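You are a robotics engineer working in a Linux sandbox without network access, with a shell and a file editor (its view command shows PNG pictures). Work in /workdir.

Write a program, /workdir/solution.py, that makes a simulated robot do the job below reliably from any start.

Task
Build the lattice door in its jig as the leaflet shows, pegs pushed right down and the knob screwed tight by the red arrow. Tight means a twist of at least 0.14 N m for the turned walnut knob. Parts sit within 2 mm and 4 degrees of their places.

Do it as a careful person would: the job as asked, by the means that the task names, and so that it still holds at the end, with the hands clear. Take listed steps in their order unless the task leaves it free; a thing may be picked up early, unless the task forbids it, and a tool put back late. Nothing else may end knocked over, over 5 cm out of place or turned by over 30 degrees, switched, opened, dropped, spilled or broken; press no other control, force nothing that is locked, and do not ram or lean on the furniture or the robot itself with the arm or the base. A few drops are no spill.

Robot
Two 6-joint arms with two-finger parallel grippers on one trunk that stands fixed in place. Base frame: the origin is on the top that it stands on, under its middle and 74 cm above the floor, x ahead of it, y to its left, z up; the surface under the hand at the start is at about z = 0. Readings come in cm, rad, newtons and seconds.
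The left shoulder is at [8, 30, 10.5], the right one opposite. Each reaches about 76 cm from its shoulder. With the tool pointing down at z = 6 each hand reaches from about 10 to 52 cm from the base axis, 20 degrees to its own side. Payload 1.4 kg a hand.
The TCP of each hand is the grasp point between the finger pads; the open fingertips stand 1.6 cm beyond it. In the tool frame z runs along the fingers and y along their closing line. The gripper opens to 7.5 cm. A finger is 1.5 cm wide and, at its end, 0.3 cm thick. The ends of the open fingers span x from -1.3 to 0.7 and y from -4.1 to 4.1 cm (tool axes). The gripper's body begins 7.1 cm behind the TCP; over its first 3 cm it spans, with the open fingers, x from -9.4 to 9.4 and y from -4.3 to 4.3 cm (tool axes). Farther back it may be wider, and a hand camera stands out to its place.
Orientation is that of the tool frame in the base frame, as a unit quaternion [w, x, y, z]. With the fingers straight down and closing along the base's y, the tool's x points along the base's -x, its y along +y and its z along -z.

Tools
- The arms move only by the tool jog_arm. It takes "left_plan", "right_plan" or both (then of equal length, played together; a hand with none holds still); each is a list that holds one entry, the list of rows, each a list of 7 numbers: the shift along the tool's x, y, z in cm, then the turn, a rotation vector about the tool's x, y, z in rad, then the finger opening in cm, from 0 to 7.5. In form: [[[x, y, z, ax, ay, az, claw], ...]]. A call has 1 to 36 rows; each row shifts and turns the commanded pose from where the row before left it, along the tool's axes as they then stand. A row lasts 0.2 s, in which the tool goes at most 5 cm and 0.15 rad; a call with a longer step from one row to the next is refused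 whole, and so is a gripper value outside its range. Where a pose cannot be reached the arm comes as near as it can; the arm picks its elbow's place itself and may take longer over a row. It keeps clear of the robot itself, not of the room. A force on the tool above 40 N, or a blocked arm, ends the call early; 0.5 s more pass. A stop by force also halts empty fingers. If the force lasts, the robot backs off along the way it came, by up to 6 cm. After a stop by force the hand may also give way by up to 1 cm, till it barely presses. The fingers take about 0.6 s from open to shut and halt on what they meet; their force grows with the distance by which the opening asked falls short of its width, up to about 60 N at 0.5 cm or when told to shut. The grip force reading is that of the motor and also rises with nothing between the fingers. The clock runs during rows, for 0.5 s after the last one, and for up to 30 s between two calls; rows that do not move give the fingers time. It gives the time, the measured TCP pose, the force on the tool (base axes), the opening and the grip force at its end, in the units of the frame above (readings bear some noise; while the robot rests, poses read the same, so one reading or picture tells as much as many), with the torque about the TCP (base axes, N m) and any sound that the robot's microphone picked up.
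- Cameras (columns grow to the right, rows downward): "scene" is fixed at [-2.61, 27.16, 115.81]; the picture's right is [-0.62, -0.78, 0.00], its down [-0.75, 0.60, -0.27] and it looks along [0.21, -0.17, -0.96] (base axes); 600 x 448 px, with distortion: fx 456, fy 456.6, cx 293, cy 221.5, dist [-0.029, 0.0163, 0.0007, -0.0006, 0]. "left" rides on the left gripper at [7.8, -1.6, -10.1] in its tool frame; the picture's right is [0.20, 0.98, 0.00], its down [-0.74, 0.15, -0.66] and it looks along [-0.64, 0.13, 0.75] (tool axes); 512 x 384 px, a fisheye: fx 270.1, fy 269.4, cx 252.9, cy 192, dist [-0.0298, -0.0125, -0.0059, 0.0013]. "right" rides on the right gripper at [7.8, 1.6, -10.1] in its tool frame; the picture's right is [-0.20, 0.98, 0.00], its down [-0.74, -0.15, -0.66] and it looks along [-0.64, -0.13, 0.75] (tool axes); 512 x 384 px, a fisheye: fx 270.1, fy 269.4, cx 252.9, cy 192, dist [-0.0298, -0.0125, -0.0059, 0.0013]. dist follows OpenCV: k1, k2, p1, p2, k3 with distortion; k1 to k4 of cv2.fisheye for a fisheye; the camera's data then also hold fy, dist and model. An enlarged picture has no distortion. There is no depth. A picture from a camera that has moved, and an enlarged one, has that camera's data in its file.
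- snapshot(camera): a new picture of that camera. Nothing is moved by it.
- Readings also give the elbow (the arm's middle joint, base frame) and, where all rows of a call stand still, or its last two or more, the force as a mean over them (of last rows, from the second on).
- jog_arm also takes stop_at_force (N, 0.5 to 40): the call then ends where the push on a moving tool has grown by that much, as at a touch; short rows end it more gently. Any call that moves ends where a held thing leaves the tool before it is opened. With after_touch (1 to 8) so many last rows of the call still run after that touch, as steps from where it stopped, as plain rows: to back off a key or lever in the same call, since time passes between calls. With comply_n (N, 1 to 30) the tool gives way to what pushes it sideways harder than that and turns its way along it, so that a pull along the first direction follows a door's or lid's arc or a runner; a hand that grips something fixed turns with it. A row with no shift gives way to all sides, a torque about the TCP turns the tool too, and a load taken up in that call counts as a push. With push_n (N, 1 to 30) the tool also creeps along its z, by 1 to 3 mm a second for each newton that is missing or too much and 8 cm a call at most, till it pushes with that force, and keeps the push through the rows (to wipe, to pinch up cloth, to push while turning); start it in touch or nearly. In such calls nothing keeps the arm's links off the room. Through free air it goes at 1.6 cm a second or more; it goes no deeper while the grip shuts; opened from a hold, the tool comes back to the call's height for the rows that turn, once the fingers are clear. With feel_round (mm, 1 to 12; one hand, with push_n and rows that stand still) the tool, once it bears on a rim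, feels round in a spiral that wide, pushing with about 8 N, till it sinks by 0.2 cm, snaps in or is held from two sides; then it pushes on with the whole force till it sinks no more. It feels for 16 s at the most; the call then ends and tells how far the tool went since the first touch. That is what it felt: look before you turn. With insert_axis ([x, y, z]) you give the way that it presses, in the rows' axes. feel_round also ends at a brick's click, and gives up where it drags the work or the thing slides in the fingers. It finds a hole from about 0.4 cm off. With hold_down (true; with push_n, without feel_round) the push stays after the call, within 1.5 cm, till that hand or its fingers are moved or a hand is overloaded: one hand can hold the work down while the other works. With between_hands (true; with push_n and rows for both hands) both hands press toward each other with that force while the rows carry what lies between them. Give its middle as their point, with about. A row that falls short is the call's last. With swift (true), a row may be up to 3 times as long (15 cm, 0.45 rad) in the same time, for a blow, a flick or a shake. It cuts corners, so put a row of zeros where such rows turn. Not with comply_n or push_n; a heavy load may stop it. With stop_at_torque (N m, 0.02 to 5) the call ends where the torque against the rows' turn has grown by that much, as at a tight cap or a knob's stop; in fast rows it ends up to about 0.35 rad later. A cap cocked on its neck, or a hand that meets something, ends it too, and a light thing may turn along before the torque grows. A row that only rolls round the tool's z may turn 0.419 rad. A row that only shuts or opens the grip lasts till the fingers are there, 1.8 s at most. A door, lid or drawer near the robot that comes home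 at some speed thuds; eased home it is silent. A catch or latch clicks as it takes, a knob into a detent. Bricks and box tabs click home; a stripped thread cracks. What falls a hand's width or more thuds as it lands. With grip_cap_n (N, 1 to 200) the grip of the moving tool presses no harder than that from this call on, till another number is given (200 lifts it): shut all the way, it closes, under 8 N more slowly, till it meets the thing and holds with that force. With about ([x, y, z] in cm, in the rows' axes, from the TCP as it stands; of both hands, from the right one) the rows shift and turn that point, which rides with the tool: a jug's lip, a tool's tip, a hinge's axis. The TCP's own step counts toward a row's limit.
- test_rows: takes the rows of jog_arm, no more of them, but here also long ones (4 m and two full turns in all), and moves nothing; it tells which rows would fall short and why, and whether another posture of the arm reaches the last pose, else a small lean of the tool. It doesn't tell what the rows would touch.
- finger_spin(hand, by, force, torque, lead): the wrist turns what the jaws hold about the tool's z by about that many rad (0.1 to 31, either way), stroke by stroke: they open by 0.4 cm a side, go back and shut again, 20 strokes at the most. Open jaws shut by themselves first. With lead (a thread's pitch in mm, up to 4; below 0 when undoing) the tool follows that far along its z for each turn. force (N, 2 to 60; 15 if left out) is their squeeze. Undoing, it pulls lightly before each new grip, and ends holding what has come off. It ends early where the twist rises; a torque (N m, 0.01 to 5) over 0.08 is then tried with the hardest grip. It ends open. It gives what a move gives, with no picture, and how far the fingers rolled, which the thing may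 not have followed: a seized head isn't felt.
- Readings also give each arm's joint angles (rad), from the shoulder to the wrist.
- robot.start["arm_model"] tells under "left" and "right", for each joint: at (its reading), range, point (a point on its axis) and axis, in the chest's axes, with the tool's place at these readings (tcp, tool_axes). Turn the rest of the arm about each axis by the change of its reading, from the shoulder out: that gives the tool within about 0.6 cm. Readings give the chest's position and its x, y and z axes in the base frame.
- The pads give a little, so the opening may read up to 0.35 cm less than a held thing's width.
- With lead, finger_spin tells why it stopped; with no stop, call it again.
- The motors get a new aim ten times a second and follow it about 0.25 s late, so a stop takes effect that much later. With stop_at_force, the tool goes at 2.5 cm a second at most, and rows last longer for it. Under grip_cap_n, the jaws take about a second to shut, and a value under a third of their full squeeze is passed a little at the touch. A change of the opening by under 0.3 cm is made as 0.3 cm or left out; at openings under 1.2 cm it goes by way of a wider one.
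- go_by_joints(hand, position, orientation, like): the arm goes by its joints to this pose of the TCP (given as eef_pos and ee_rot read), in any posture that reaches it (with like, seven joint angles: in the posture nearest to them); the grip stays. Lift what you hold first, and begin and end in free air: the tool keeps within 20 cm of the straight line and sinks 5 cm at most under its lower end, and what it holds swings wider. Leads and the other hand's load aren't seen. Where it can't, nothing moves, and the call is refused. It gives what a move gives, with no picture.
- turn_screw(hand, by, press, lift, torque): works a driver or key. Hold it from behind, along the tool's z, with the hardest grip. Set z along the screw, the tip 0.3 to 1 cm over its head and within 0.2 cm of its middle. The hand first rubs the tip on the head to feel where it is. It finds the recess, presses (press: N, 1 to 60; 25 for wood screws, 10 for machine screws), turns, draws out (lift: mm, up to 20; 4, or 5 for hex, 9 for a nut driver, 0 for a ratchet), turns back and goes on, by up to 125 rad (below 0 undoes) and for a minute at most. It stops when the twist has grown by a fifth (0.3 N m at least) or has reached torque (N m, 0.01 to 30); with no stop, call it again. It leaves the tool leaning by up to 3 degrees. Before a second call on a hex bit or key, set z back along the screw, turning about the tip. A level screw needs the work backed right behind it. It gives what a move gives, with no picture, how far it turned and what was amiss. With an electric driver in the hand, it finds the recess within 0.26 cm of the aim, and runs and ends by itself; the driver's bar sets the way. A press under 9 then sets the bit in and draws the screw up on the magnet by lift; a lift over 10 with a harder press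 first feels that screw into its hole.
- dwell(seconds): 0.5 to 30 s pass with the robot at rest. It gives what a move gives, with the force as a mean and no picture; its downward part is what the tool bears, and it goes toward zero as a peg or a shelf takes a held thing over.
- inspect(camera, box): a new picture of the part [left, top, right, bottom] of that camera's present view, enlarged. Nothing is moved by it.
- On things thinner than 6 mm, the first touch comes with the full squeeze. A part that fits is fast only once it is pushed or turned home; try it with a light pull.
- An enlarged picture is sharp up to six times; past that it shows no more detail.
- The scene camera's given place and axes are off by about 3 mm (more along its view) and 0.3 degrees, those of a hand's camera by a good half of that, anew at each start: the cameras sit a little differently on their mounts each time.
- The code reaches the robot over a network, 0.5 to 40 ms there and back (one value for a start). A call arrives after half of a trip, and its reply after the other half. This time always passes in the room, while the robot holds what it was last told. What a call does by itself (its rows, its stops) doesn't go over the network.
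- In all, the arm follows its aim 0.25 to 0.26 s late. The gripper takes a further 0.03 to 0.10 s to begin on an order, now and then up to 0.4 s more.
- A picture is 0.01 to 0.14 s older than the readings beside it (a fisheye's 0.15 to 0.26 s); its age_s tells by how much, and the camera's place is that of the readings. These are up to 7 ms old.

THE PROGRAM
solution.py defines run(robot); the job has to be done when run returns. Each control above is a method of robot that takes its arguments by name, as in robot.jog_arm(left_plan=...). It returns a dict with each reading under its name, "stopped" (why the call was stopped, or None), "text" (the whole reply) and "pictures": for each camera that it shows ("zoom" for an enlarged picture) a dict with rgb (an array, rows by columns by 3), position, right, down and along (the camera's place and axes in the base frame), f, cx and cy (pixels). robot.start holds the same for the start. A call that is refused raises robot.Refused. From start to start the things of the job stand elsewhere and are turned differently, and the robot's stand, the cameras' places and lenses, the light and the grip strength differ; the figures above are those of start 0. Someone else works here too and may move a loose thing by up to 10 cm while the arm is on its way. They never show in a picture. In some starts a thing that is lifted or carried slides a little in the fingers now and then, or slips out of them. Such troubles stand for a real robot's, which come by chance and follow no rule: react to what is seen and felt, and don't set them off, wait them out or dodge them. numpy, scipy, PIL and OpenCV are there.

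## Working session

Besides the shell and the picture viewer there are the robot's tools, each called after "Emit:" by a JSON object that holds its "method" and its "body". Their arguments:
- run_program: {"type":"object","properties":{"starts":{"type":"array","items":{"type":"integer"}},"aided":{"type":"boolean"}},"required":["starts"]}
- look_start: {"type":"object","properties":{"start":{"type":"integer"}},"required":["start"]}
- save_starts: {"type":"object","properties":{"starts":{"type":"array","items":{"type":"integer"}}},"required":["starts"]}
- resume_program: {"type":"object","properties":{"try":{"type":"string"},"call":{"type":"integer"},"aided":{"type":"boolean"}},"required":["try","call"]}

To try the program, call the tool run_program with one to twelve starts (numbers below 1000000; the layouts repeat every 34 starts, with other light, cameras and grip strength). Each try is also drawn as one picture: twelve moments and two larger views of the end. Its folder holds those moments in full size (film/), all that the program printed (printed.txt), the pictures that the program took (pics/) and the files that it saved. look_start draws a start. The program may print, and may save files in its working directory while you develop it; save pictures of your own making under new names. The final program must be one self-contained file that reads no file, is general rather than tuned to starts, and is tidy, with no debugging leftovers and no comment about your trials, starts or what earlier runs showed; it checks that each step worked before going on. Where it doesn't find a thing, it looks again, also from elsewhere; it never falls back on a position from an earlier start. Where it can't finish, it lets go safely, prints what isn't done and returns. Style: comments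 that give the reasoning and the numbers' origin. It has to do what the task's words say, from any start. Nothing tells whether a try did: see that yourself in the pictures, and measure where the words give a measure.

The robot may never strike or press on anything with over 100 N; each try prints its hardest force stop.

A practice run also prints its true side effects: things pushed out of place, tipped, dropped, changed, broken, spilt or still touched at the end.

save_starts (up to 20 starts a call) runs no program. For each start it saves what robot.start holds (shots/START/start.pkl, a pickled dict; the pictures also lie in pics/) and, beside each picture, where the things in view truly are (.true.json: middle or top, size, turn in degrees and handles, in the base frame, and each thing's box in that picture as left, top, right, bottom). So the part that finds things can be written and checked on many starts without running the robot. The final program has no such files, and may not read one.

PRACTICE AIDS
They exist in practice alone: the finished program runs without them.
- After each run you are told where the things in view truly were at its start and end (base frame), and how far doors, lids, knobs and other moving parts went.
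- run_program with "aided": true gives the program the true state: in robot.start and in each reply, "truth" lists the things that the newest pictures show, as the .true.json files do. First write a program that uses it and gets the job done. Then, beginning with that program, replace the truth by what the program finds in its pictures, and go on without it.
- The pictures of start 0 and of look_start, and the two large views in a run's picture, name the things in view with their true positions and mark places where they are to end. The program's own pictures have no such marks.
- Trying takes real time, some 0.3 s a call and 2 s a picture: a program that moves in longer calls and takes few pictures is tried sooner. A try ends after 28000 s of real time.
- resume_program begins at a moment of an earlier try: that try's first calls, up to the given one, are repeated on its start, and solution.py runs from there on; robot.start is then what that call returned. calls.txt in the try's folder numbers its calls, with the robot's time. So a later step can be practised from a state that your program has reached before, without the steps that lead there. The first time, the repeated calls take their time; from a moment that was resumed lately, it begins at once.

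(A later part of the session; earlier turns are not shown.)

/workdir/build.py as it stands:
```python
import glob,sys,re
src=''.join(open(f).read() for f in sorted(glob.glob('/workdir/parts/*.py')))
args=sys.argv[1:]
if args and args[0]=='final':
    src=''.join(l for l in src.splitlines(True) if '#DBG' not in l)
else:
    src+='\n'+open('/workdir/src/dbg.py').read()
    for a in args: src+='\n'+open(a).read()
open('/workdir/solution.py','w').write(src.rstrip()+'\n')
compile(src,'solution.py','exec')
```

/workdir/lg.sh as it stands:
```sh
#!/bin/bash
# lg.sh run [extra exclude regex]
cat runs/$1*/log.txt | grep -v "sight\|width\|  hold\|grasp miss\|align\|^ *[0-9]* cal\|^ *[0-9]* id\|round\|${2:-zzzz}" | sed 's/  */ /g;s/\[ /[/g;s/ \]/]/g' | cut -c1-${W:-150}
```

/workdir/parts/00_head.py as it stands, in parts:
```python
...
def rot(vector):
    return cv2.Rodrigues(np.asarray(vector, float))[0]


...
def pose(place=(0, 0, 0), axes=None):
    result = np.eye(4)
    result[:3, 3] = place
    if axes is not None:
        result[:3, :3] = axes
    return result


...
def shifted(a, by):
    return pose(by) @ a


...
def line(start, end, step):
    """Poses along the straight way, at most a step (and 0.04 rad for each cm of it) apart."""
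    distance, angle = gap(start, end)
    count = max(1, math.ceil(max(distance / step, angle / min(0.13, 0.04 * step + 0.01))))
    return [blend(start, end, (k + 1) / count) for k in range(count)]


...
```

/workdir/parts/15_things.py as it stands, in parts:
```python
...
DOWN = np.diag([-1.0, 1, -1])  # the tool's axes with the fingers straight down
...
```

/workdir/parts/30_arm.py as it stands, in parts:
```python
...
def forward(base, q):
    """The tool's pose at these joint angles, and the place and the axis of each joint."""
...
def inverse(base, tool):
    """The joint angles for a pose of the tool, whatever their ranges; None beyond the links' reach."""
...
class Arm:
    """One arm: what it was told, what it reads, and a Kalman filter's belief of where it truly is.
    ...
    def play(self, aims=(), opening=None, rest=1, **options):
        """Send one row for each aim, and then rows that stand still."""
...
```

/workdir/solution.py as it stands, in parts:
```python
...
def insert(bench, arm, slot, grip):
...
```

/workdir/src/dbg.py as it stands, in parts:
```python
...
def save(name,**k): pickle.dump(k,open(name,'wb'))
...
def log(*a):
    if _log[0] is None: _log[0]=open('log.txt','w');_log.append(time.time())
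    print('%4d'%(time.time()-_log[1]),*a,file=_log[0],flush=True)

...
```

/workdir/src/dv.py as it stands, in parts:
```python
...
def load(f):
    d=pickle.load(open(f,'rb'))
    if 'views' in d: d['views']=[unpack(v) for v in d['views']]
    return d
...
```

```bash
cd /workdir; ./lg.sh 025 | grep -n "" | sed -n '/long bar/,$p' | head -230
```

```text
103: 208 long bar left cost 0.1 [14.97 -2.661 0.6] None
104: 221 attempt 0 1 [0.01 -0.041 -0.249 0.138 -0.13 0.148]
105: 221 above [-0.1 -2.3 15.7] [-20. 0.3 0.1] [-0.1 0.2 -0.2]
106: 222 touch [-0.5 -2.6 11.5] [-20.1 0.2 0.] [1.7 1.3 2.1]
107: 223 slide [-0.4 1. 10.3] [-20.3 -0.2 0.4] [0.5 -1.2 1.]
108: 225 right [-1.3 1. 8.4] [-1. -0.4 -0.1] [0.2 1.1 0.4]
109: 228 sweep [1.1 -0.3 5.4] [-0.7 -0.8 0.] [-0.9 0. 1.5]
110: 230 sweep [0.9 -0.3 4.4] [-0.9 -0.6 0.1] [0.1 -0.2 3.5]
111: 232 sweep [1. -0.7 4.5] [-0.7 -0.7 0.] [-0.7 0. 3.9]
112: 234 sweep [0.7 -0.8 4.7] [-0.6 -0.9 0.1] [-0.7 -0.7 3.2]
113: 237 sweep [0.6 -0.6 4.6] [-0.6 -0.9 0.2] [-1.5 0.4 4.3]
114: 239 sweep [0.5 -0.6 4.4] [-0.7 -0.6 0.3] [-1.5 -1. 5.1]
115: 241 sweep [-2. -1.2 1.1] [-0.5 -0. 0.] [-0. -0.3 2.8]
116: 246 attempt 1 1 [0.021 -0.055 -0.097 -0.379 -0.359 0.164]
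117: 246 above [0.4 -1.1 15.1] [-20.2 -0.4 0.1] [-0.3 0.5 -0.3]
118: 247 touch [-1.1 -2.3 12.3] [-20.6 0.1 0.] [-0.1 0.2 -0.5]
119: 248 slide [-1.3 -0.5 10.3] [-20.7 0.1 0.2] [-0.2 -1.1 0.7]
120: 251 right [-2.6 0. 7.] [-1.2 0.6 -0.1] [-3. -2.1 1.1]
121: 253 sweep [-1.1 -0.5 0.5] [-0.4 0.2 -0.1] [-1.1 -1.4 0.2]
122: 255 seen [0.4 -0.2 0.7] [-0.5 0.1 0.] [-1.1 -1.4 0.2]
123: 258 review 0.81 443
124: 258 refit studded stile 0.59 388 [-0.394 -1.097 -0.072] [0.062 0.026]
125: 258 refit long bar 0.68 617 [1.011 0.193 -0.271] [0.049 0.014]
126: 384 [0, 2, 2, 2, 3, 4, 0, 0] bra+z(20,-41,0.6) sho+z(31,-39,1.1) bra+z(29,-27,1.5) bra+z(36,-21,1.5) sho+z(35,-16,1.5) bra+z(30,-13,1.5) sho+z(45,-14
127: 384 TROUBLE no long bar was to be had
128: 385 long bar right cost 1.8 [58.472 -18.703 0.6] None
129: 403 attempt 0 1 [-0.196 0.001 0.455 0.349 -0.24 0.151]
130: 403 above [0.4 -2.4 16.8] [-20.3 -0.1 0.] [-5.6 2.8 -0.4]
131: 404 touch [-0. -2.5 12.8] [-20.4 -0.2 0.] [0.1 -0.2 -0.3]
132: 405 slide [0.4 0.1 9.6] [-20.6 -0.3 0.2] [0.6 -1.2 0.3]
133: 408 right [3.8 2.8 12.2] [-1. -1.2 0.4] [-2. 0.9 1.1]
134: 411 sweep [4.9 0.3 12.1] [-0.6 -1.3 0.5] [0.8 -0.9 2.]
135: 414 sweep [5. 0. 11.8] [-0.7 -1.4 0.5] [-0.4 0.1 1.2]
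136: 419 attempt 1 1 [-0.267 0.078 0.338 0.054 -0.092 0.041]
137: 419 above [0.2 -2.3 18.5] [-20.1 -0.4 0.3] [-0.1 -0.6 0.]
138: 420 touch [1.4 -2.4 12.6] [-20.3 -0.1 0.1] [-1.4 1.2 0.3]
139: 421 slide [2.9 -0.8 11.4] [-20.5 -0.4 0.1] [0.5 -2.1 0.5]
140: 424 right [2.7 1.8 7.6] [-1.1 -0.2 0.3] [-2.1 0.7 -0.9]
141: 427 sweep [2.5 0.6 2.] [-0.4 -0.4 0.3] [0.2 0.9 -0.6]
142: 432 attempt 2 1 [-0.188 0.036 0.457 0.513 -0.096 0.193]
143: 432 above [0.5 -2.1 17.7] [-20.6 -0.1 -0.2] [0.9 -0.3 0.]
144: 433 touch [2. -1.1 13.7] [-20.2 -0.7 0.3] [0.1 -0.1 0.5]
145: 434 slide [0.6 -0. 9.3] [-20.3 -0.6 -0.] [0.6 -1. 0.9]
146: 437 right [2.3 1.6 8.4] [-1.2 -0.8 0.4] [-0.7 0.8 0.]
147: 439 sweep [1.8 0.2 1.4] [-0.2 -0.8 0.3] [0.9 0.1 2.]
148: 441 seen [0.3 -0.5 0.6] [-0.9 -0. 0.2] [0.9 0.1 2.]
149: 445 review 0.76 319
150: 446 refit long bar 0.67 367 [1.032 0.244 -0.043] [0.047 0.017]
151: 446 refit long bar 0.66 438 [0.082 -0.141 -0.074] [0.046 0.015]
152: 447 short bar right cost 1.8 [31.379 -39.366 1.062] [18.901 1.474 0.6]
153: 461 set down [0.032 -0.034 0.269 -0.173 -0.066 0.045]
154: 463 short bar left cost 0.3 [18.934 1.506 0.6] None
155: 479 attempt 0 1 [-0.097 -0.018 -0.303 -0.423 0.327 0.214]
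156: 479 above [0.1 -1.9 16.9] [-20. -0.6 -0.] [1. -0.2 1.8]
157: 480 touch [0.4 -1.8 11.7] [-19.9 -0.1 0.] [-0.6 0.2 1.1]
158: 481 slide [1.3 0.1 11.7] [-20.7 -0.1 -0.2] [-0.3 -1.2 0.5]
159: 484 right [1.7 -0.4 11.5] [-1.4 -0.5 0.2] [-1. 2.1 3.8]
160: 486 sweep [1.5 -1. 11.3] [-0.7 -0.5 0.3] [-0.1 -0.3 2.6]
161: 489 sweep [1.6 -1.1 11.1] [-0.7 -0.5 0.3] [-0.2 0.6 4.]
162: 494 attempt 1 1 [0.004 0.07 -0.22 -0.371 0.077 -0.115]
163: 494 above [-1.2 -2.5 14.8] [-20.1 0.1 0.2] [0.8 0.3 0.]
164: 495 touch [0.3 -2.3 12.1] [-20.1 -0. -0.2] [0.3 0.7 1.1]
165: 496 slide [2.4 2.1 11.8] [-20.4 -0.2 -0.5] [0.4 -1.4 1.8]
166: 498 right [2.8 2.5 11.7] [-0.9 -0.5 -0.2] [-1. 0.8 1.4]
167: 501 sweep [2.6 1.2 11.1] [-0.7 -0.5 0.] [-1.8 0.9 1.8]
168: 504 sweep [1.8 1.3 11.3] [-0.4 -0.5 -0.1] [-1.5 0.5 3.3]
169: 509 attempt 2 1 [-0.011 0.064 -0.331 -0.355 0.193 0.167]
170: 509 above [-0.1 -2.6 17.7] [-20.4 -0.1 -0.] [1.4 -0.5 0.]
171: 510 touch [0.5 -2.7 11.8] [-20.4 -0.2 -0.1] [-0.1 -0.8 1.2]
172: 511 slide [2.4 1.1 11.5] [-20.8 -0.4 -0.2] [0.5 0.4 1.4]
173: 513 right [2.8 2. 10.9] [-1.2 -1. 0.3] [-0.4 1.2 0.6]
174: 515 sweep [2.8 1.2 10.5] [-0.5 -1. 0.4] [-1.1 0. 2.7]
175: 518 sweep [2.9 1.4 10.] [-0.5 -1. 0.3] [-2.2 2.3 2.8]
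176: 523 attempt 3 1 [-0.076 -0.088 -0.304 -0.502 0.256 -0.01]
177: 523 above [0.8 -1.8 16.9] [-20.1 -0.6 0.2] [-0.3 0.4 -0.1]
178: 524 touch [2.1 -1.8 11.7] [-20.3 -0.5 -0.1] [3.7 -0.6 2.5]
179: 526 slide [2.7 0.5 11.1] [-20.6 -0.5 -0.2] [0.3 0.1 2.]
180: 528 right [2.4 1.6 11.1] [-1.3 -0.5 -0.2] [-0.8 1.1 1.7]
181: 530 sweep [2.4 -0. 10.4] [-1.1 -0.7 0.1] [-0.4 0.4 2.9]
182: 532 sweep [2.3 0. 9.6] [-0.8 -0.6 0.2] [-1.4 1.4 2.2]
183: 537 attempt 4 1 [-0.041 -0.131 -0.339 -0.381 0.14 0.007]
184: 537 above [-0.3 -1.9 16.5] [-20.1 -0.2 0.2] [-0.3 0. -0.5]
185: 538 touch [0.8 -2.3 11.1] [-20.1 -0.2 0.2] [-0. -1.2 -0.3]
186: 539 slide [1. -0. 10.5] [-20.7 -0.4 -0.4] [-2.2 0.3 -0.6]
187: 542 right [0.4 1.4 10.6] [-1. -0.6 0.2] [-1.5 0.6 1.8]
188: 544 sweep [0.6 0.7 10.6] [-0.3 -0.4 -0.] [0.4 0.8 4.6]
189: 546 sweep [0.6 0.6 10.4] [-0.3 -0.5 -0.] [-1.2 0.6 3.4]
190: 551 attempt 5 1 [-0.156 -0.076 -0.434 -0.372 0.263 0.209]
191: 551 above [0.5 -2.1 16.4] [-20.2 -0.3 -0.1] [-1.4 0.1 1.5]
192: 551 touch [0.1 -2.3 10.7] [-20.2 -0.3 0.1] [0.2 -0.4 -0.1]
193: 553 slide [0.2 0.5 9.2] [-20.7 -0.2 0.1] [0.4 -1.7 0.3]
194: 556 right [0.2 0.8 4.6] [-1.3 0. 0.1] [-0.5 0.8 0.]
195: 558 sweep [-0.6 -0. -0.5] [-0.6 0.1 0.] [-0.9 1.7 0.2]
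196: 563 attempt 6 1 [-0.092 -0.001 -0.377 -0.117 0.397 0.163]
197: 563 above [0.4 -2.2 15.3] [-20.3 -0.5 -0.1] [-0.1 -0.7 0.3]
198: 564 touch [-0.1 -1.8 10.] [-20.1 0. -0.1] [-0.4 0.8 1.2]
199: 565 slide [0.8 1. 9.9] [-20.7 -0. -0.] [-0.2 -1.9 0.8]
200: 567 right [0.9 1.3 6.3] [-0.9 0. -0.] [-1. 0. -0.2]
201: 570 sweep [0.8 0.5 4.9] [-0.7 -0.2 0.2] [-1.7 -0.5 1.]
202: 573 sweep [0.7 0.1 4.7] [-0.7 -0.4 0.1] [0.3 1.6 2.3]
203: 575 sweep [-1.1 0.2 0.] [-0.3 0.3 0.2] [-1.9 1.2 0.5]
204: 577 seen [-0.4 -0.2 0.8] [-0.7 -0. -0.] [-1.9 1.2 0.5]
205: 580 review 0.82 667
206: 581 refit short bar 0.74 498 [-0.848 0.293 0.031] [0.087 0.019]
207: 581 short bar right cost 0.6 [34.608 -15.827 1.5] None
208: 597 attempt 0 -1 [-0.051 -0.024 0.532 0.425 0.277 0.206]
209: 597 above [1. -1.8 14.5] [20. -0.1 -0.] [-0.4 0.6 0.1]
210: 597 touch [1.9 -3. 12.9] [20.3 -0.4 0.1] [0. -0.6 0.6]
211: 598 slide [2.3 1.7 9.5] [20.6 -0.4 0.3] [0.4 -1.8 1.7]
212: 600 right [3.4 5.3 10.4] [0.5 -0.4 -0.2] [-1.2 1.6 -0.1]
213: 603 sweep [3.3 3. 10.5] [0.2 -0.4 -0.3] [-0.4 1.8 2.7]
214: 605 sweep [4. 1.8 9.6] [0.6 -0.7 -0.3] [-0.4 1.3 1.5]
215: 610 attempt 1 -1 [-0.034 0.041 0.761 0.619 0.096 0.137]
216: 610 above [-1.2 -1.3 13.7] [19.8 -0. -0.1] [-0.2 -0.6 0.2]
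217: 611 touch [0.9 -2.6 12.5] [20.6 -0.2 -0.2] [-2. 0.3 -0.8]
218: 611 slide [2.6 1.2 10.] [20.6 -0.1 -0.] [1.3 -2.3 0.2]
219: 613 right [4.6 4.2 10.9] [1. -0.1 -0.1] [-0.6 1.1 -0.8]
220: 615 sweep [3.3 -0.4 9.9] [0.9 -0.8 -0.2] [1. -1.8 2.]
221: 618 sweep [3.7 -0.2 9.4] [0.9 -0.9 -0.2] [0.2 0.9 0.4]
222: 620 sweep [3.3 -0. 9.9] [0.5 -0.6 -0.] [-1.2 1.9 0.5]
223: 625 attempt 2 -1 [-0.132 -0.007 0.345 0.347 0.425 0.27]
224: 625 above [1. -2.4 17.2] [20.1 -0.3 -0.2] [-0.4 1.1 -1.]
225: 625 touch [1. -2.2 10.1] [20. -0.2 0.1] [-4. 3.7 -0.1]
226: 627 slide [1. -1.7 8.8] [20.5 -0.1 0.6] [1.1 -2.3 1.3]
227: 629 right [3.1 5.9 10.1] [0.8 -0.1 0.1] [-0.5 2.4 1.1]
228: 632 sweep [3.5 3.2 10.1] [0.5 -0.4 0.1] [-0. 0.9 2.1]
229: 635 sweep [3.3 2.8 10.2] [0.4 -0.6 -0.] [-0.1 1.8 2.3]
230: 640 attempt 3 -1 [-0.062 0.066 0.634 0.646 0.164 -0.031]
231: 640 above [-0.4 -1.5 16.] [20. 0.1 0.3] [0.3 -0.7 -0.5]
232: 640 touch [0.3 -2. 9.8] [20.4 -0.3 -0.1] [0.1 -1. 0.1]
233: 642 slide [0.6 0.9 9.] [20.4 -0.4 -0.2] [0.6 -1.7 0.7]
234: 643 right [3.6 3.1 10.3] [1.1 -0.5 -0.5] [0.6 -0.2 1.]
235: 646 sweep [3.4 -0.4 9.5] [0.9 -0.8 -0.3] [0.1 1.8 0.3]
236: 649 sweep [3.6 -0.1 8.9] [0.9 -0.9 -0.3] [-0.6 1.3 0.4]
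237: 652 sweep [3.5 0.4 8.3] [0.9 -1. -0.3] [-0.8 1.6 0.3]
238: 655 sweep [4.1 0.2 8.] [0.8 -1.3 -0.2] [-1.2 1.2 0.9]
239: 658 sweep [3.5 -0.3 8.1] [0.5 -1.3 -0.2] [-5.8 6.5 -1.4]
240: 662 sweep [4.3 0.3 7.7] [0.4 -1.5 -0.1] [-0.8 1.7 1.2]
241: 666 sweep [4.7 0.3 8.1] [0.4 -1.5 -0.1] [-1.7 2.2 0.8]
242: 670 sweep [4.3 0.6 7.3] [0.4 -1.6 -0.3] [-0.8 0.6 0.5]
243: 675 attempt 4 -1 [-0.176 0.047 0.568 0.351 0.418 0.033]
244: 675 above [2. -1.8 17.3] [20.5 -0.4 -0.2] [1. -0.2 0.8]
245: 676 touch [1.2 -1.7 13.6] [20.4 -0.2 0.] [0.2 0.5 1.]
246: 677 slide [1. 0.6 9.] [20.5 -0.3 0.1] [0.8 -0.6 1.4]
247: 679 right [2.4 4.4 10.5] [0.5 -0.3 -0.] [-0.5 1.5 0.3]
248: 682 sweep [2.1 3.2 10.5] [0. -0. 0.] [-0.8 1.4 1.]
249: 685 sweep [2.4 2.6 10.] [0.3 -0.2 -0.] [-0.6 1.5 0.5]
250: 690 attempt 5 -1 [-0.223 0.051 0.467 0.317 0.386 0.212]
251: 690 above [0.4 -2.3 17.1] [20.3 -0.1 -0.] [0.8 -0.5 0.2]
252: 690 touch [0.5 -2.8 12.9] [20.5 -0.3 0.1] [-0.2 0.3 -0.7]
253: 691 slide [-0.4 -0.1 8.6] [20.8 -0.2 0.4] [0.9 -0.7 0.5]
254: 693 right [1.6 4.5 10.] [0.5 -0. 0.1] [-4.1 6. -0.1]
255: 696 sweep [1.5 2.9 10.2] [0.1 -0.3 0.] [0.1 0.3 2.]
256: 698 sweep [1.5 2.6 9.6] [0.3 -0.3 0.1] [-0.3 1.8 2.2]
257: 703 attempt 6 -1 [-0.194 0.019 0.464 0.258 0.541 -0.075]
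258: 703 above [0.3 -2.7 17.3] [20.4 -0.3 0.2] [-0.7 0.1 -0.3]
259: 704 touch [-0.5 -2.7 9.8] [20.1 -0.1 0.1] [-3.5 3.9 -0.5]
260: 705 slide [0.8 0.1 8.4] [20.5 -0.4 0.2] [1.4 -0.6 -0.7]
261: 707 right [2.1 5.4 10.1] [0.8 -0.1 -0.2] [-0.9 1.4 1.1]
262: 711 sweep [1.7 4.3 10.] [0. -0.2 -0.1] [1.1 -1. 3.5]
263: 714 sweep [1.8 3.9 9.6] [0.2 -0.3 -0.] [-0.7 1.6 1.7]
264: 718 attempt 7 -1 [-0.187 0.085 0.654 0.327 0.43 0.081]
265: 718 above [0.9 -2. 16.] [20.2 -0.5 -0.1] [0.2 0.2 0.1]
266: 719 touch [-0.5 -1.1 10.8] [20.4 -0.1 -0.] [0.7 -0.7 -0.6]
267: 720 slide [0.2 1.1 9.5] [20.7 -0.2 0.1] [0.5 -0.7 0.3]
268: 722 right [2.8 4.7 11.] [0.4 -0.1 -0.1] [-1.3 1.1 -0.1]
269: 725 sweep [3.4 0.8 10.3] [0.4 -0.6 -0.4] [-0.6 1.2 0.9]
270: 727 sweep [3.4 0.7 9.1] [0.6 -1. -0.3] [1.2 -2.8 2.3]
271: 730 sweep [3.7 0.2 9.1] [0.7 -1. -0.] [-1.4 1.7 1.]
272: 733 sweep [4.2 0.2 8.9] [0.7 -1.1 0.1] [-1.3 2.7 1.1]
273: 736 sweep [4.2 0.1 8.7] [0.8 -1.2 0.1] [-1. 1. -0.2]
274: 739 sweep [4.1 0.2 8.8] [0.6 -1.4 -0.1] [-1.6 1.7 -0.1]
275: 742 sweep [4.6 0.2 8.] [0.6 -1.6 0.] [-2. 1.2 0.3]
276: 746 sweep [4.7 0.2 7.9] [0.6 -1.6 -0.1] [-1.7 1.8 1.]
277: 751 attempt 8 -1 [-0.175 0.039 0.491 0.04 0.446 0.329]
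278: 751 above [-0.8 -2.2 15.7] [20.4 -0.2 -0.1] [-0.2 1.6 -0.5]
279: 752 touch [0.2 -2.7 10.5] [20.2 -0. 0.] [-1.2 0.3 0.3]
280: 753 slide [1.7 -0.6 9.6] [20.6 -0.2 0.7] [0.5 -1.5 1.]
281: 756 right [2.7 5.4 9.6] [0.5 -0.5 0.2] [-1.1 1.7 1.8]
282: 758 sweep [2. 3.6 9.6] [0.1 -0.4 0.3] [0.3 0.4 2.3]
283: 761 sweep [2. 3.4 9.1] [0.3 -0.5 0.3] [-0.8 2. 1.5]
284: 764 sweep [1.9 3.2 9.3] [0.2 -0.8 0.2] [-0.3 2.5 1.5]
285: 767 sweep [1.9 3.2 9.8] [0. -0.6 0.1] [-1.7 2.1 1.]
286: 772 attempt 9 -1 [-0.227 -0.019 0.553 0.171 0.418 0.087]
287: 772 above [1.1 -2.1 17.] [20.4 -0. 0.1] [0. -1.1 1.1]
288: 773 touch [0.8 -2.2 12.9] [20.6 -0.1 0.3] [-0.5 -0.1 -0.4]
289: 774 slide [0.2 0.4 8.3] [20.7 -0.1 0.4] [0.8 -2. 0.8]
290: 776 right [2. 5.2 9.8] [0.8 -0.2 0.] [-0.6 1.8 0.2]
291: 779 sweep [1.6 3.7 9.6] [0.2 -0.3 0.1] [-0.2 1.4 2.3]
292: 782 sweep [1.6 3.6 9.7] [0.1 -0.4 -0.] [-1.4 1.4 0.]
293: 782 TROUBLE no fit
```

```bash
cd /workdir; ls runs; ls runs/025*/ | grep -v "^d0" | head; ls src; ls runs/019*/ | grep -v "^d0"; head -c 1500 runs/025*/calls.txt; tail -n 3 runs/025*/calls.txt | cut -c1-600; for r in runs/02[0-4]*; do ls $r | grep pkl; done
```

```text
003_start19
004_start4
005_start4
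006_start4
007_start6
008_start0
008_start1
008_start11
008_start2
008_start5
008_start9
009_start0
010_start1
010_start12
010_start3
010_start9
011_start0
012_start15
012_start22
012_start29
012_start9
013_start3
013_start8
014_start0
014_start5
015_start0
016_start0
016_start1
017_start0
018_start0
018_start1
018_start15
018_start22
018_start3
018_start8
019_start0
019_start1
019_start2
019_start7
020_start1
021_start1
022_start1
023_start1
024_start1
025_start1
calls.txt
film
film.png
log.txt
pics
printed.txt
solution.py
c1.py
c10.py
c2.py
c3.py
c4.py
c5.py
c6.py
c7.py
c8.py
c9.py
dbg.py
dv.py
e1.py
e10.py
e2.py
e3.py
e4.py
e5.py
e6.py
e7.py
e8.py
e9.py
kin0.py
l1.py
plot.py
t1.py
t10.py
t11.py
t12.py
t13.py
t14.py
t15.py
t16.py
t17.py
t18.py
t19.py
t2.py
t20.py
t21.py
t3.py
t4.py
t5.py
t6.py
t7.py
t8.py
t9.py
xlib.py
xv.py
runs/019_start0/:
calls.txt
cp_158.pkl
film
film.png
log.txt
pics
printed.txt
scan.pkl
solution.py

runs/019_start1/:
calls.txt
cp_162.pkl
film
film.png
log.txt
pics
printed.txt
scan.pkl
solution.py

runs/019_start2/:
calls.txt
cp_151.pkl
film
film.png
log.txt
pics
printed.txt
scan.pkl
solution.py

runs/019_start7/:
calls.txt
film
film.png
log.txt
pics
printed.txt
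solution.py
1 2.4 s jog_arm
2 4.7 s jog_arm
3 4.8 s inspect
4 6.5 s jog_arm
5 6.5 s inspect
6 10.8 s jog_arm
7 10.8 s inspect
8 11.3 s inspect
9 11.4 s inspect
10 19.5 s jog_arm
11 19.5 s inspect
12 22.7 s jog_arm
13 22.7 s inspect
14 25.9 s jog_arm
15 26.0 s inspect
16 31.6 s jog_arm
17 31.6 s inspect
18 35.9 s jog_arm
19 35.9 s inspect
20 38.9 s jog_arm
21 42.1 s jog_arm
22 42.1 s inspect
23 42.6 s inspect
24 42.7 s inspect
25 50.5 s jog_arm
26 50.6 s inspect
27 55.0 s jog_arm
28 55.0 s inspect
29 57.3 s jog_arm
30 57.3 s inspect
31 59.5 s jog_arm
32 59.5 s inspect
33 63.2 s jog_arm
34 63.2 s inspect
35 68.1 s jog_arm
36 68.1 s inspect
37 75.8 s jog_arm
38 75.8 s inspect
39 78.1 s jog_arm
40 78.1 s inspect
41 80.2 s jog_arm
42 80.2 s inspect
43 84.2 s jog_arm
44 87.1 s jog_arm
45 87.2 s inspect
46 89.4 s jog_arm
47 89.4 s inspect
48 96.5 s jog_arm
49 96.5 s inspect
50 99.0 s jog_arm
51 99.0 s inspect
52 101.3 s jog_arm
53 101.3 s inspect
54 103.8 s jog_arm
55 103.8 s inspect
56 111.5 s jog_arm
57 111.5 s inspect
58 113.8 s jog_arm
59 113.8 s inspect
60 116.1 s jog_arm
61 116.1 s inspect
62 119.1 s jog_arm
63 119.1 s inspect
64 128.1 s jog_arm
65 130.4 s jog_arm
66 130.5 s inspect
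67 134.3 s jog_arm
68 134.3 s inspect
69 140.3 s jog_arm
70 140.4 s inspect
71 143.8 s jog_arm
72 143.8 s inspect
73 147.9 s jog_arm
74 147.9 s inspect
75 154.3 s jog_arm
76 154.3 s inspect
77 159.9 s jog_arm
78 159.9 s inspect
79 165.2 s jog_arm
80 165.2 s inspect
81 170.0 s jog_arm
82 170.0 s inspect
83 174.999 1560.2 s jog_arm
1000 1563.5 s jog_arm
1001 1565.2 s jog_arm
cp_174.pkl
cp_195.pkl
cp_207.pkl
cp_233.pkl
cp_245.pkl
cp_276.pkl
cp_288.pkl
cp_313.pkl
```

```bash
cd /workdir; cat > src/e11.py <<'E'
def run(robot):
    rec=[]
    rng=np.random.default_rng(1)
    for name in ('left','right'):
        arm=Arm(robot,name);arm.errors[:]=0
        def go(aims,tag,rest=1,**k):
            try: arm.play(aims,rest=rest,**k)
            except Trouble as t: log(t)
            r=arm.reply
            rec.append(dict(name=name,tag=tag,qa=inverse(arm.base,arm.aim),q=inverse(arm.base,arm.read),F=np.array(r[name+'_wrist_force']),T=np.array(r[name+'_ft_torque']),qj=r[name+'_joint angles'] if name+'_joint angles' in r else None))
        go([],'start',opening=0,rest=3)
        home=arm.aim
        # free air: walks in joint space with steady runs and reversals
        for r,z,lean in ((34,14,0),(22,14,0),(46,14,.3)):
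            c=pose((6+r,30*arm.side,z),DOWN@rot(-lean*Y))
            go(line(arm.aim,c,2),'to')
            q0=inverse(arm.base,c)
            for k in range(8):
                s=rng.choice([-1,1],6)
                q1=inverse(arm.base,arm.aim)
                tgt=q0+s*.04
                go([forward(arm.base,q)[0] for q in np.linspace(q1,tgt,5)[1:]],'big')
                for j in range(5):
                    tgt=tgt-s*.003
                    go([forward(arm.base,tgt)[0]],'back')
        # contact
        c=pose((40,30*arm.side+(12 if name=='left' else -12)*0,8),DOWN)
        go(line(arm.aim,c,2),'to')
        for z in np.arange(7,-1.6,-.3):
            go(line(arm.aim,pose((40,30*arm.side,z),DOWN),1),'down')
            if rec[-1]['F'][2]>14: break
        p=arm.aim
        for ax in (X,Y):
            for d in (.2,.4,.6,.3,0,-.3,-.6,-.3,0):
                go([shifted(p,d*ax)],'side')
        go(line(arm.aim,home,2),'to')
    save('rec.pkl',rec=rec)
E
python3 build.py src/e11.py
```

```text
(no output)
```

Emit:
{"method": "run_program", "body": {"starts": [1,2,7], "aided": true}}

```text
start 1: the program ran to its end; ended at 402 s after 384 calls; force stops 0; side effects: none; picture: runs/026_start1/film.png
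truly, at the start (base frame, cm): studded cherry stile middle [33.9, 31.1, 1.2], turned -1.0 degrees; cherry door rail middle [35.8, 44.0, 0.8], turned 176.0 degrees; plain cherry stile middle [34.1, 36.9, 0.8], turned -7.0 degrees; cherry door rail middle [22.6, 57.8, 0.8], turned 65.0 degrees; long lattice bar middle [58.0, -19.5, 0.6], turned -112.0 degrees; long lattice bar middle [14.1, -3.2, 0.6], turned -62.0 degrees; short lattice bar middle [30.2, -39.7, 1.1], turned -82.0 degrees; short lattice bar middle [33.5, -16.5, 1.5], turned 0.0 degrees; short lattice bar middle [44.2, -15.2, 1.5], turned 84.0 degrees; pointed walnut brace middle [29.3, -13.6, 1.5], turned -180.0 degrees; walnut peg middle [33.1, -26.9, 2.3], turned -8.0 degrees; pointed walnut brace middle [28.3, -27.3, 1.5], turned 0.0 degrees; walnut peg middle [35.8, -31.5, 2.3], turned -90.0 degrees; pointed walnut brace middle [35.0, -21.3, 1.5], turned 178.0 degrees; walnut peg middle [50.9, -36.1, 1.4], turned -74.0 degrees; pointed walnut brace middle [18.8, -41.4, 0.6], turned 144.0 degrees
truly, at the end (base frame, cm): studded cherry stile middle [33.9, 31.1, 1.2], turned -1.0 degrees; cherry door rail middle [35.8, 44.0, 0.8], turned 176.0 degrees; plain cherry stile middle [34.1, 36.9, 0.8], turned -7.0 degrees; cherry door rail middle [22.6, 57.8, 0.8], turned 65.0 degrees; long lattice bar middle [58.0, -19.5, 0.6], turned -112.0 degrees; long lattice bar middle [14.1, -3.2, 0.6], turned -62.0 degrees; short lattice bar middle [30.2, -39.7, 1.1], turned -83.0 degrees; short lattice bar middle [33.5, -16.5, 1.5], turned 0.0 degrees; short lattice bar middle [44.2, -15.2, 1.5], turned 84.0 degrees; pointed walnut brace middle [29.3, -13.6, 1.5], turned -180.0 degrees; walnut peg middle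 [33.1, -26.9, 2.3], turned -8.0 degrees; pointed walnut brace middle [28.3, -27.3, 1.5], turned 0.0 degrees; walnut peg middle [35.8, -31.5, 2.3], turned -90.0 degrees; pointed walnut brace middle [35.0, -21.3, 1.5], turned 178.0 degrees; walnut peg middle [50.9, -36.1, 1.4], turned -74.0 degrees; pointed walnut brace middle [18.8, -41.4, 0.6], turned 144.0 degrees

start 2: the program ran to its end; ended at 402 s after 386 calls; force stops 0; side effects: none; picture: runs/026_start2/film.png
truly, at the start (base frame, cm): studded cherry stile middle [26.9, 41.5, 1.2], turned -4.0 degrees; cherry door rail middle [30.6, 53.1, 0.8], turned 180.0 degrees; plain cherry stile middle [33.8, 48.1, 0.8], turned -1.0 degrees; cherry door rail middle [29.8, 69.8, 0.8], turned -137.0 degrees; long lattice bar middle [49.1, -21.8, 0.6], turned 75.0 degrees; long lattice bar middle [33.5, -0.5, 1.5], turned 0.0 degrees; short lattice bar middle [33.5, -3.5, 1.5], turned 0.0 degrees; short lattice bar middle [31.2, -10.3, 1.5], turned -169.0 degrees; short lattice bar middle [12.0, 13.3, 0.6], turned 178.0 degrees; pointed walnut brace middle [33.7, -16.6, 1.5], turned 52.0 degrees; walnut peg middle [23.0, -20.1, 2.3], turned 28.0 degrees; pointed walnut brace middle [32.8, -26.7, 0.6], turned -173.0 degrees; walnut peg middle [35.8, -21.5, 2.3], turned -90.0 degrees; pointed walnut brace middle [55.4, -5.3, 0.6], turned -132.0 degrees; walnut peg middle [28.6, -29.6, 1.4], turned -136.0 degrees; pointed walnut brace middle [20.2, -5.4, 1.1], turned -1.0 degrees
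truly, at the end (base frame, cm): studded cherry stile middle [26.9, 41.5, 1.2], turned -4.0 degrees; cherry door rail middle [30.6, 53.1, 0.8], turned 180.0 degrees; plain cherry stile middle [33.8, 48.1, 0.8], turned -1.0 degrees; cherry door rail middle [29.8, 69.8, 0.8], turned -137.0 degrees; long lattice bar middle [49.1, -21.8, 0.6], turned 75.0 degrees; long lattice bar middle [33.5, -0.5, 1.5], turned 0.0 degrees; short lattice bar middle [33.5, -3.5, 1.5], turned 0.0 degrees; short lattice bar middle [31.2, -10.3, 1.5], turned -169.0 degrees; short lattice bar middle [12.0, 13.3, 0.6], turned 178.0 degrees; pointed walnut brace middle [33.7, -16.6, 1.5], turned 52.0 degrees; walnut peg middle [23.0, -20.1, 2.3], turned 28.0 degrees; pointed walnut brace middle [32.8, -26.7, 0.6], turned -173.0 degrees; walnut peg middle [35.8, -21.5, 2.3], turned -90.0 degrees; pointed walnut brace middle [55.4, -5.3, 0.6], turned -132.0 degrees; walnut peg middle [28.6, -29.6, 1.4], turned -136.0 degrees; pointed walnut brace middle [20.2, -5.4, 1.1], turned -1.0 degrees

start 7: the program ran to its end; ended at 394 s after 380 calls; force stops 0; side effects: none; picture: runs/026_start7/film.png
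truly, at the start (base frame, cm): studded cherry stile middle [33.9, 31.0, 1.2], turned 0.0 degrees; cherry door rail middle [33.7, 43.2, 0.8], turned -176.0 degrees; plain cherry stile middle [33.4, 38.2, 0.8], turned 0.0 degrees; cherry door rail middle [22.4, 55.3, 0.8], turned 45.0 degrees; long lattice bar middle [35.4, -6.6, 1.5], turned 0.0 degrees; long lattice bar middle [35.4, -9.6, 1.5], turned 0.0 degrees; short lattice bar middle [10.5, -10.5, 0.6], turned -111.0 degrees; short lattice bar middle [47.2, -15.9, 1.4], turned 176.0 degrees; short lattice bar middle [51.3, -18.6, 1.2], turned -1.0 degrees; pointed walnut brace middle [30.2, -42.6, 0.6], turned -72.0 degrees; walnut peg middle [34.5, -30.6, 2.3], turned -90.0 degrees; pointed walnut brace middle [14.2, 2.6, 0.6], turned 164.0 degrees; walnut peg middle [37.8, -30.6, 2.3], turned -90.0 degrees; pointed walnut brace middle [22.1, -32.9, 1.1], turned 25.0 degrees; walnut peg middle [41.1, -30.6, 2.3], turned -90.0 degrees; pointed walnut brace middle [19.1, -39.0, 0.6], turned 119.0 degrees
truly, at the end (base frame, cm): studded cherry stile middle [33.9, 31.0, 1.2], turned 0.0 degrees; cherry door rail middle [33.7, 43.2, 0.8], turned -176.0 degrees; plain cherry stile middle [33.4, 38.2, 0.8], turned 0.0 degrees; cherry door rail middle [22.4, 55.3, 0.8], turned 45.0 degrees; long lattice bar middle [35.4, -6.6, 1.5], turned 0.0 degrees; long lattice bar middle [35.4, -9.6, 1.5], turned 0.0 degrees; short lattice bar middle [10.5, -10.5, 0.6], turned -111.0 degrees; short lattice bar middle [47.2, -15.9, 1.4], turned 176.0 degrees; short lattice bar middle [51.4, -18.6, 1.2], turned -1.0 degrees; pointed walnut brace middle [30.2, -42.6, 0.6], turned -72.0 degrees; walnut peg middle [34.5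, -30.6, 2.3], turned -90.0 degrees; pointed walnut brace middle [14.2, 2.6, 0.6], turned 164.0 degrees; walnut peg middle [37.8, -30.6, 2.3], turned -90.0 degrees; pointed walnut brace middle [22.1, -32.9, 1.1], turned 25.0 degrees; walnut peg middle [41.1, -30.5, 2.3], turned -89.0 degrees; pointed walnut brace middle [19.1, -39.0, 0.6], turned 119.0 degrees
```

```bash
cd /workdir; cat > src/c11.py <<'E'
import sys,pickle,numpy as np
sys.path.insert(0,'/workdir')
from solution import *
np.set_printoptions(precision=2,suppress=True,linewidth=200)
for s in (1,2,7):
  rec=pickle.load(open(f'runs/026_start{s}/rec.pkl','rb'))['rec']
  for name in ('left','right'):
    base=np.array([6,30 if name=='left' else -30,10.5])
    R=[r for r in rec if r['name']==name]
    E=[];T=[];tags=[];L=[]
    for r in R:
        tool,places,axes=forward(base,r['q'])
        J=np.hstack([np.cross(axes,(tool[:3,3]-places)/100),axes])
        T.append(J@np.r_[r['F'],r['T']]);E.append((r['qa']-r['q'])*1000);tags.append(r['tag'])
    E,T,tags=np.array(E),np.array(T),np.array(tags)
    print(s,name)
    out=[]
    for j in range(6):
        m=(tags=='down')|(tags=='side')
        A=np.c_[E[:,j],np.ones(len(E))]
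        c=np.linalg.lstsq(A[m],T[m,j],rcond=None)[0]
        out.append('%d: kp %.0f off %.2f rms %.2f Tsd %.2f'%(j,-c[0]*1000,c[1],np.std(A[m]@c-T[m,j]),T[m,j].std()))
    print('  ',' | '.join(out))
    if s==1:
        for i in np.flatnonzero((tags=='down')|(tags=='side'))[-32:]:
            if name=='left': print(tags[i],E[i].round(1),T[i],R[i]['F'],(forward(base,R[i]['qa'])[0]-forward(base,R[i]['q'])[0])[:3,3]*10)
E
python3 src/c11.py
```

```text
1 left
   0: kp 36 off 0.08 rms 0.20 Tsd 0.22 | 1: kp 76 off -0.54 rms 0.45 Tsd 1.87 | 2: kp 89 off 1.07 rms 0.42 Tsd 1.21 | 3: kp 11 off -0.14 rms 0.32 Tsd 0.43 | 4: kp 16 off 0.07 rms 0.09 Tsd 0.11 | 5: kp 7 off 0.04 rms 0.03 Tsd 0.04
down [ 0.9 -1.3 10.4 -7.1  6.   6.9] [-0.02 -0.49 -1.33 -0.88  0.01 -0.02] [ 4.  -0.1  0.9] [-1.3 -0.4 -2. ]
down [  2.9  -3.9  17.6 -11.7   6.    6.9] [-0.13 -0.18 -0.    0.15  0.05  0.02] [-0.4 -0.3  0.7] [-2.2  0.3 -2.8]
down [ 1.6 -1.7 11.9 -8.2  6.   7.6] [-0.2  -0.02  0.05  0.09  0.08 -0.03] [-0.2 -0.6  0.2] [-1.5 -0.1 -2.2]
down [  0.8  -0.6  12.7 -10.1   6.    4.8] [-0.03 -0.37 -0.13  0.14  0.02 -0.  ] [-0.4 -0.1  1.2] [-1.4 -0.5 -2.8]
down [ 1.9  1.9  9.5 -9.4  6.   5.9] [ 0.11 -0.23 -0.02  0.15 -0.08  0.  ] [-0.5  0.3  0.8] [-0.8 -0.1 -2.9]
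down [  1.6   0.5  14.5 -13.    6.    5.6] [-0.   -0.36 -0.26  0.04 -0.02  0.  ] [0.2 0.  1.2] [-1.4 -0.2 -3.6]
down [  1.9   3.2  22.  -23.2   6.    5.9] [ 0.09 -0.87 -0.81 -0.16 -0.08  0.02] [1.  0.3 2.4] [-1.5 -0.1 -6.4]
down [  1.6   7.9  26.8 -30.8   6.    5.6] [ 0.07 -1.58 -1.36 -0.17 -0.05  0.04] [1.4 0.3 4.5] [-1.6 -0.2 -9.2]
down [  1.5  17.3  24.1 -31.5   4.    5.5] [-0.12 -2.33 -1.87 -0.09  0.06  0.01] [ 1.6 -0.3  6.9] [ -1.4   0.1 -11.7]
down [  2.4  22.7  28.4 -39.2   6.1   6.4] [ 0.06 -2.8  -1.9   0.2  -0.08  0.06] [0.5 0.3 8.5] [ -1.4   0.1 -14.6]
down [  1.9  26.4  35.  -49.4   6.    5.9] [ 0.24 -3.21 -2.66 -0.18 -0.12  0.03] [2.5 0.7 9.5] [ -1.4  -0.1 -17.5]
down [  0.6  29.8  42.  -59.8   6.    4.6] [ 0.19 -3.54 -2.69  0.06 -0.06  0.  ] [ 1.9  0.5 10.8] [ -1.5  -0.6 -20.4]
down [  2.7  33.8  47.2 -69.1   6.1   6.6] [ 0.04 -4.26 -3.3  -0.   -0.02 -0.  ] [ 2.5  0.1 12.9] [ -1.4   0.2 -23.1]
down [  2.7  39.6  50.7 -76.3   6.1   6.6] [-0.18 -4.88 -3.94 -0.14  0.1  -0.04] [ 3.5 -0.6 14.7] [ -1.4   0.2 -25.9]
side [  1.4  44.9  42.  -74.9   6.    5.3] [-0.04 -4.3  -2.52  0.73 -0.03  0.01] [-0.6 -0.1 13.6] [  0.6  -0.3 -25.9]
side [  1.4  49.7  33.7 -73.4   6.    5.3] [ 0.11 -3.93 -1.96  0.96 -0.07  0.01] [-1.9  0.3 12.6] [  2.5  -0.3 -25.8]
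side [  1.9  50.5  30.9 -77.5   6.    5.9] [-0.04 -3.99 -2.    0.95  0.02 -0.04] [-1.9 -0.2 12.7] [  4.3  -0.1 -25.8]
side [  1.6  43.8  42.3 -78.1   6.    5.6] [-0.02 -4.33 -2.84  0.5   0.02 -0.01] [ 0.7 -0.1 13.6] [  1.4  -0.2 -25.8]
side [  2.2  45.6  42.7 -68.3   6.1   6.1] [-0.03 -4.31 -2.8   0.53  0.04 -0.05] [ 0.4 -0.2 13.6] [ -1.3  -0.  -25.9]
side [  1.7  45.1  46.1 -61.2   6.1   5.6] [-0.14 -4.15 -2.79  0.4   0.07 -0.01] [ 0.6 -0.4 13. ] [ -4.1  -0.2 -26. ]
side [  1.7  44.4  50.4 -54.9   6.1   5.6] [ 0.1  -4.35 -3.09  0.29 -0.05 -0.02] [ 1.2  0.2 13.6] [ -7.   -0.2 -26.3]
side [  1.9  50.9  39.3 -54.2   6.1   5.8] [ 0.01 -4.09 -2.37  0.76  0.01  0.03] [-0.9  0.1 13.2] [ -4.1  -0.1 -26.2]
side [  1.3  49.2  38.9 -64.1   4.1   5.3] [ 0.39 -3.97 -2.03  0.97 -0.15  0.04] [-1.8  1.1 12.9] [ -1.4  -0.  -26.1]
side [  4.7  49.3  39.1 -64.4   4.1  10.7] [ 0.07 -3.8  -2.1   0.81 -0.05  0.01] [-1.1  0.2 12.3] [ -1.4   1.4 -26.2]
side [  7.2  50.1  36.6 -62.8   2.   13.2] [ 0.15 -4.14 -2.32  0.82 -0.05 -0.04] [-1.1  0.3 13.3] [ -1.1   2.7 -25.9]
side [  6.7  50.7  36.2 -62.9  -8.1  12.8] [-0.5  -3.89 -2.2   0.79  0.28 -0.08] [-0.9 -1.5 12.6] [ -1.    4.2 -26. ]
side [  0.5  50.5  36.4 -63.   -8.1   6.6] [-0.54 -3.75 -1.91  0.95  0.32 -0.08] [-1.7 -1.6 12.3] [ -1.    1.8 -26. ]
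side [ -2.9  49.5  38.3 -63.9  -8.    1.2] [-0.06 -4.3  -2.7   0.59  0.1   0.02] [ 0.  -0.1 13.6] [ -1.3   0.4 -26.1]
side [ -6.2  49.6  38.3 -63.8   0.1  -2.2] [ 0.38 -3.95 -2.2   0.8  -0.13  0.08] [-1.1  1.2 12.7] [ -1.3  -2.2 -26.1]
side [ -8.6  50.2  36.5 -62.8   8.2  -4.7] [ 0.71 -3.92 -2.21  0.74 -0.31  0.1 ] [-1.   2.1 12.5] [ -1.1  -4.5 -25.9]
side [ -1.   50.   36.7 -62.9  10.2   2.9] [ 0.03 -4.1  -2.16  0.94 -0.04  0.01] [-1.6  0.1 13.3] [ -1.1  -1.9 -25.9]
side [  1.3  51.   36.2 -63.2   8.1   7.2] [-0.08 -4.14 -2.49  0.65  0.01 -0.07] [-0.5 -0.4 13.1] [ -0.9  -0.6 -26.1]
1 right
   0: kp 35 off 0.05 rms 0.21 Tsd 0.22 | 1: kp 79 off -0.10 rms 0.50 Tsd 1.88 | 2: kp 76 off -0.13 rms 0.40 Tsd 1.23 | 3: kp 9 off 0.00 rms 0.31 Tsd 0.40 | 4: kp 11 off 0.01 rms 0.10 Tsd 0.11 | 5: kp 6 off -0.03 rms 0.04 Tsd 0.04
2 left
   0: kp 46 off 0.09 rms 0.18 Tsd 0.21 | 1: kp 76 off -0.57 rms 0.52 Tsd 1.94 | 2: kp 93 off 1.01 rms 0.37 Tsd 1.35 | 3: kp 7 off -0.00 rms 0.34 Tsd 0.39 | 4: kp 11 off 0.05 rms 0.09 Tsd 0.11 | 5: kp 8 off 0.03 rms 0.03 Tsd 0.04
2 right
   0: kp 25 off -0.01 rms 0.19 Tsd 0.20 | 1: kp 79 off -0.05 rms 0.60 Tsd 1.64 | 2: kp 71 off -0.56 rms 0.32 Tsd 1.04 | 3: kp 11 off -0.05 rms 0.29 Tsd 0.40 | 4: kp 8 off 0.01 rms 0.09 Tsd 0.10 | 5: kp 7 off 0.01 rms 0.03 Tsd 0.04
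7 left
   0: kp 41 off 0.13 rms 0.17 Tsd 0.20 | 1: kp 80 off -0.40 rms 0.56 Tsd 1.85 | 2: kp 82 off 0.65 rms 0.45 Tsd 1.29 | 3: kp 8 off -0.09 rms 0.33 Tsd 0.38 | 4: kp 13 off 0.08 rms 0.09 Tsd 0.10 | 5: kp 4 off 0.02 rms 0.03 Tsd 0.04
7 right
   0: kp 31 off 0.03 rms 0.19 Tsd 0.20 | 1: kp 75 off -0.22 rms 0.50 Tsd 1.61 | 2: kp 75 off -0.07 rms 0.29 Tsd 1.00 | 3: kp 11 off -0.09 rms 0.23 Tsd 0.34 | 4: kp 9 off -0.00 rms 0.09 Tsd 0.10 | 5: kp 5 off -0.00 rms 0.02 Tsd 0.03
```

```bash
cd /workdir; cat > src/c12.py <<'E'
import sys,pickle,numpy as np
sys.path.insert(0,'/workdir')
from solution import *
np.set_printoptions(precision=1,suppress=True,linewidth=200)
for s in (1,2,7):
  rec=pickle.load(open(f'runs/026_start{s}/rec.pkl','rb'))['rec']
  for name in ('left','right'):
    R=[r for r in rec if r['name']==name]
    rows=[(r['tag'],(r['qa']-r['q'])*1000,np.sign(r['qa']-p['qa'])) for p,r in zip(R,R[1:]) if r['tag'] in('big','back')]
    o=[]
    for b in range(3):
        rr=rows[b*48:(b+1)*48]
        big=[x for x in rr if x[0]=='big'];last=rr[5::6]
        for grp in (big,last):
            E=np.array([x[1] for x in grp]);S=np.array([x[2] for x in grp])
            c=np.array([np.linalg.lstsq(np.c_[np.ones(len(E)),S[:,j]],E[:,j],rcond=None)[0] for j in range(6)])
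            res=E-c[:,0]-S*c[:,1]
            if grp is last: o.append('off %s fr %s sd %s'%(c[:,0],c[:,1],res.std(0)))
            else: o.append('BIG fr %s sd %s'%(c[:,1],res.std(0)))
    print(s,name)
    for k in ((0,2,4) if s==1 else (0,)): print('   ',o[k],o[k+1])
E
python3 src/c12.py | sed 's/  */ /g'
```

```text
1 left
 BIG fr [1.9 2.6 2.6 0. 2.8 3.8] sd [1.9 3.7 5.1 1.6 1.5 1.8] off [-0.2 -3.1 1.9 -1.5 0.9 0.8] fr [2.4 6.3 6.1 3.4 2.6 1.5] sd [1.7 4.4 6.4 5.2 1.9 3.3]
 BIG fr [0.8 3.4 3.3 4.1 4. 3.4] sd [2.9 2.9 2.3 2.9 1.4 3. ] off [ 3.7 -3.8 3.1 -1. 3.9 3.7] fr [2. 4.1 2.6 1.5 3.1 1.2] sd [1.6 3. 3.7 2.3 1.6 2. ]
 BIG fr [1. 8.5 2.5 1.3 2.5 2.9] sd [ 2.9 5.1 11.2 5.2 3.2 4. ] off [ 3.2 -7.3 12.6 -7. 4.4 1.9] fr [2.7 3.3 1.6 1.9 2.9 2.8] sd [1.4 4.3 7.6 4. 1.9 1.7]
1 right
 BIG fr [2.5 2.4 0. 3.7 3.8 4.2] sd [ 1.4 7.1 13.2 8.7 1.9 2. ] off [ 0.3 1.1 -4.2 3.1 -1.2 -0.3] fr [ 1.8 5.3 -1.4 1.4 1.2 3.8] sd [0.9 3.1 3.4 3. 2. 2.3]
 BIG fr [1.6 3. 5.2 1.6 3.9 4. ] sd [2.8 5.1 5. 3.1 1.4 2.1] off [-0.2 -0.4 -2.4 2.1 -2. -0.1] fr [3.2 4.2 3. 2. 2.5 1.6] sd [1.8 1.9 3.9 2.8 1.1 3.2]
 BIG fr [ 2.3 1. -4.6 -1.6 3.8 1. ] sd [ 2.5 5.6 12.3 6. 3. 2.9] off [ 0.9 -2.5 -0.3 1.2 -2.2 -1.1] fr [ 2.4 3. -2.5 1.4 2.2 1.1] sd [0.7 3.7 9.4 6.3 1.1 1. ]
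2 left
 BIG fr [ 1.4 2.9 -0.1 1.6 4.2 2.8] sd [2.3 3.5 5.6 3.5 1.4 2. ] off [-1.1 0.2 -0.4 -0.5 -0.5 -0.3] fr [2.9 3.1 1.3 0.5 3.9 1.2] sd [1.3 2.7 5.7 4.7 2.1 2.4]
2 right
 BIG fr [ 1.6 4.8 -1.7 0.4 3.2 3.1] sd [0.9 5.2 5.4 4.9 2. 1.6] off [ 0.3 -1.8 -0.8 -0.8 2.4 1.4] fr [1.1 2.1 0.8 4.2 2.7 2.5] sd [1.5 2.5 3.9 2.3 2. 2.8]
7 left
 BIG fr [ 1.1 4.3 3.4 15.8 3. 2.3] sd [1.2 2. 2.8 3. 1.3 4. ] off [ 0. 0.2 -3.6 11.8 0.4 -0.2] fr [ 2.8 4.8 0.6 -7.7 2.7 0.8] sd [2.4 2.3 5.1 3. 2.4 2.4]
7 right
 BIG fr [ 2.7 5.3 2.4 10.7 3.7 3.4] sd [1.3 2.7 2.6 3.6 1.5 1.2] off [-1.3 1.4 -4.9 7.8 -2.1 -1.5] fr [ 1.6 4.5 1.8 -3.8 2.8 2.2] sd [1.1 0.7 2.6 2.3 2. 1.8]
```

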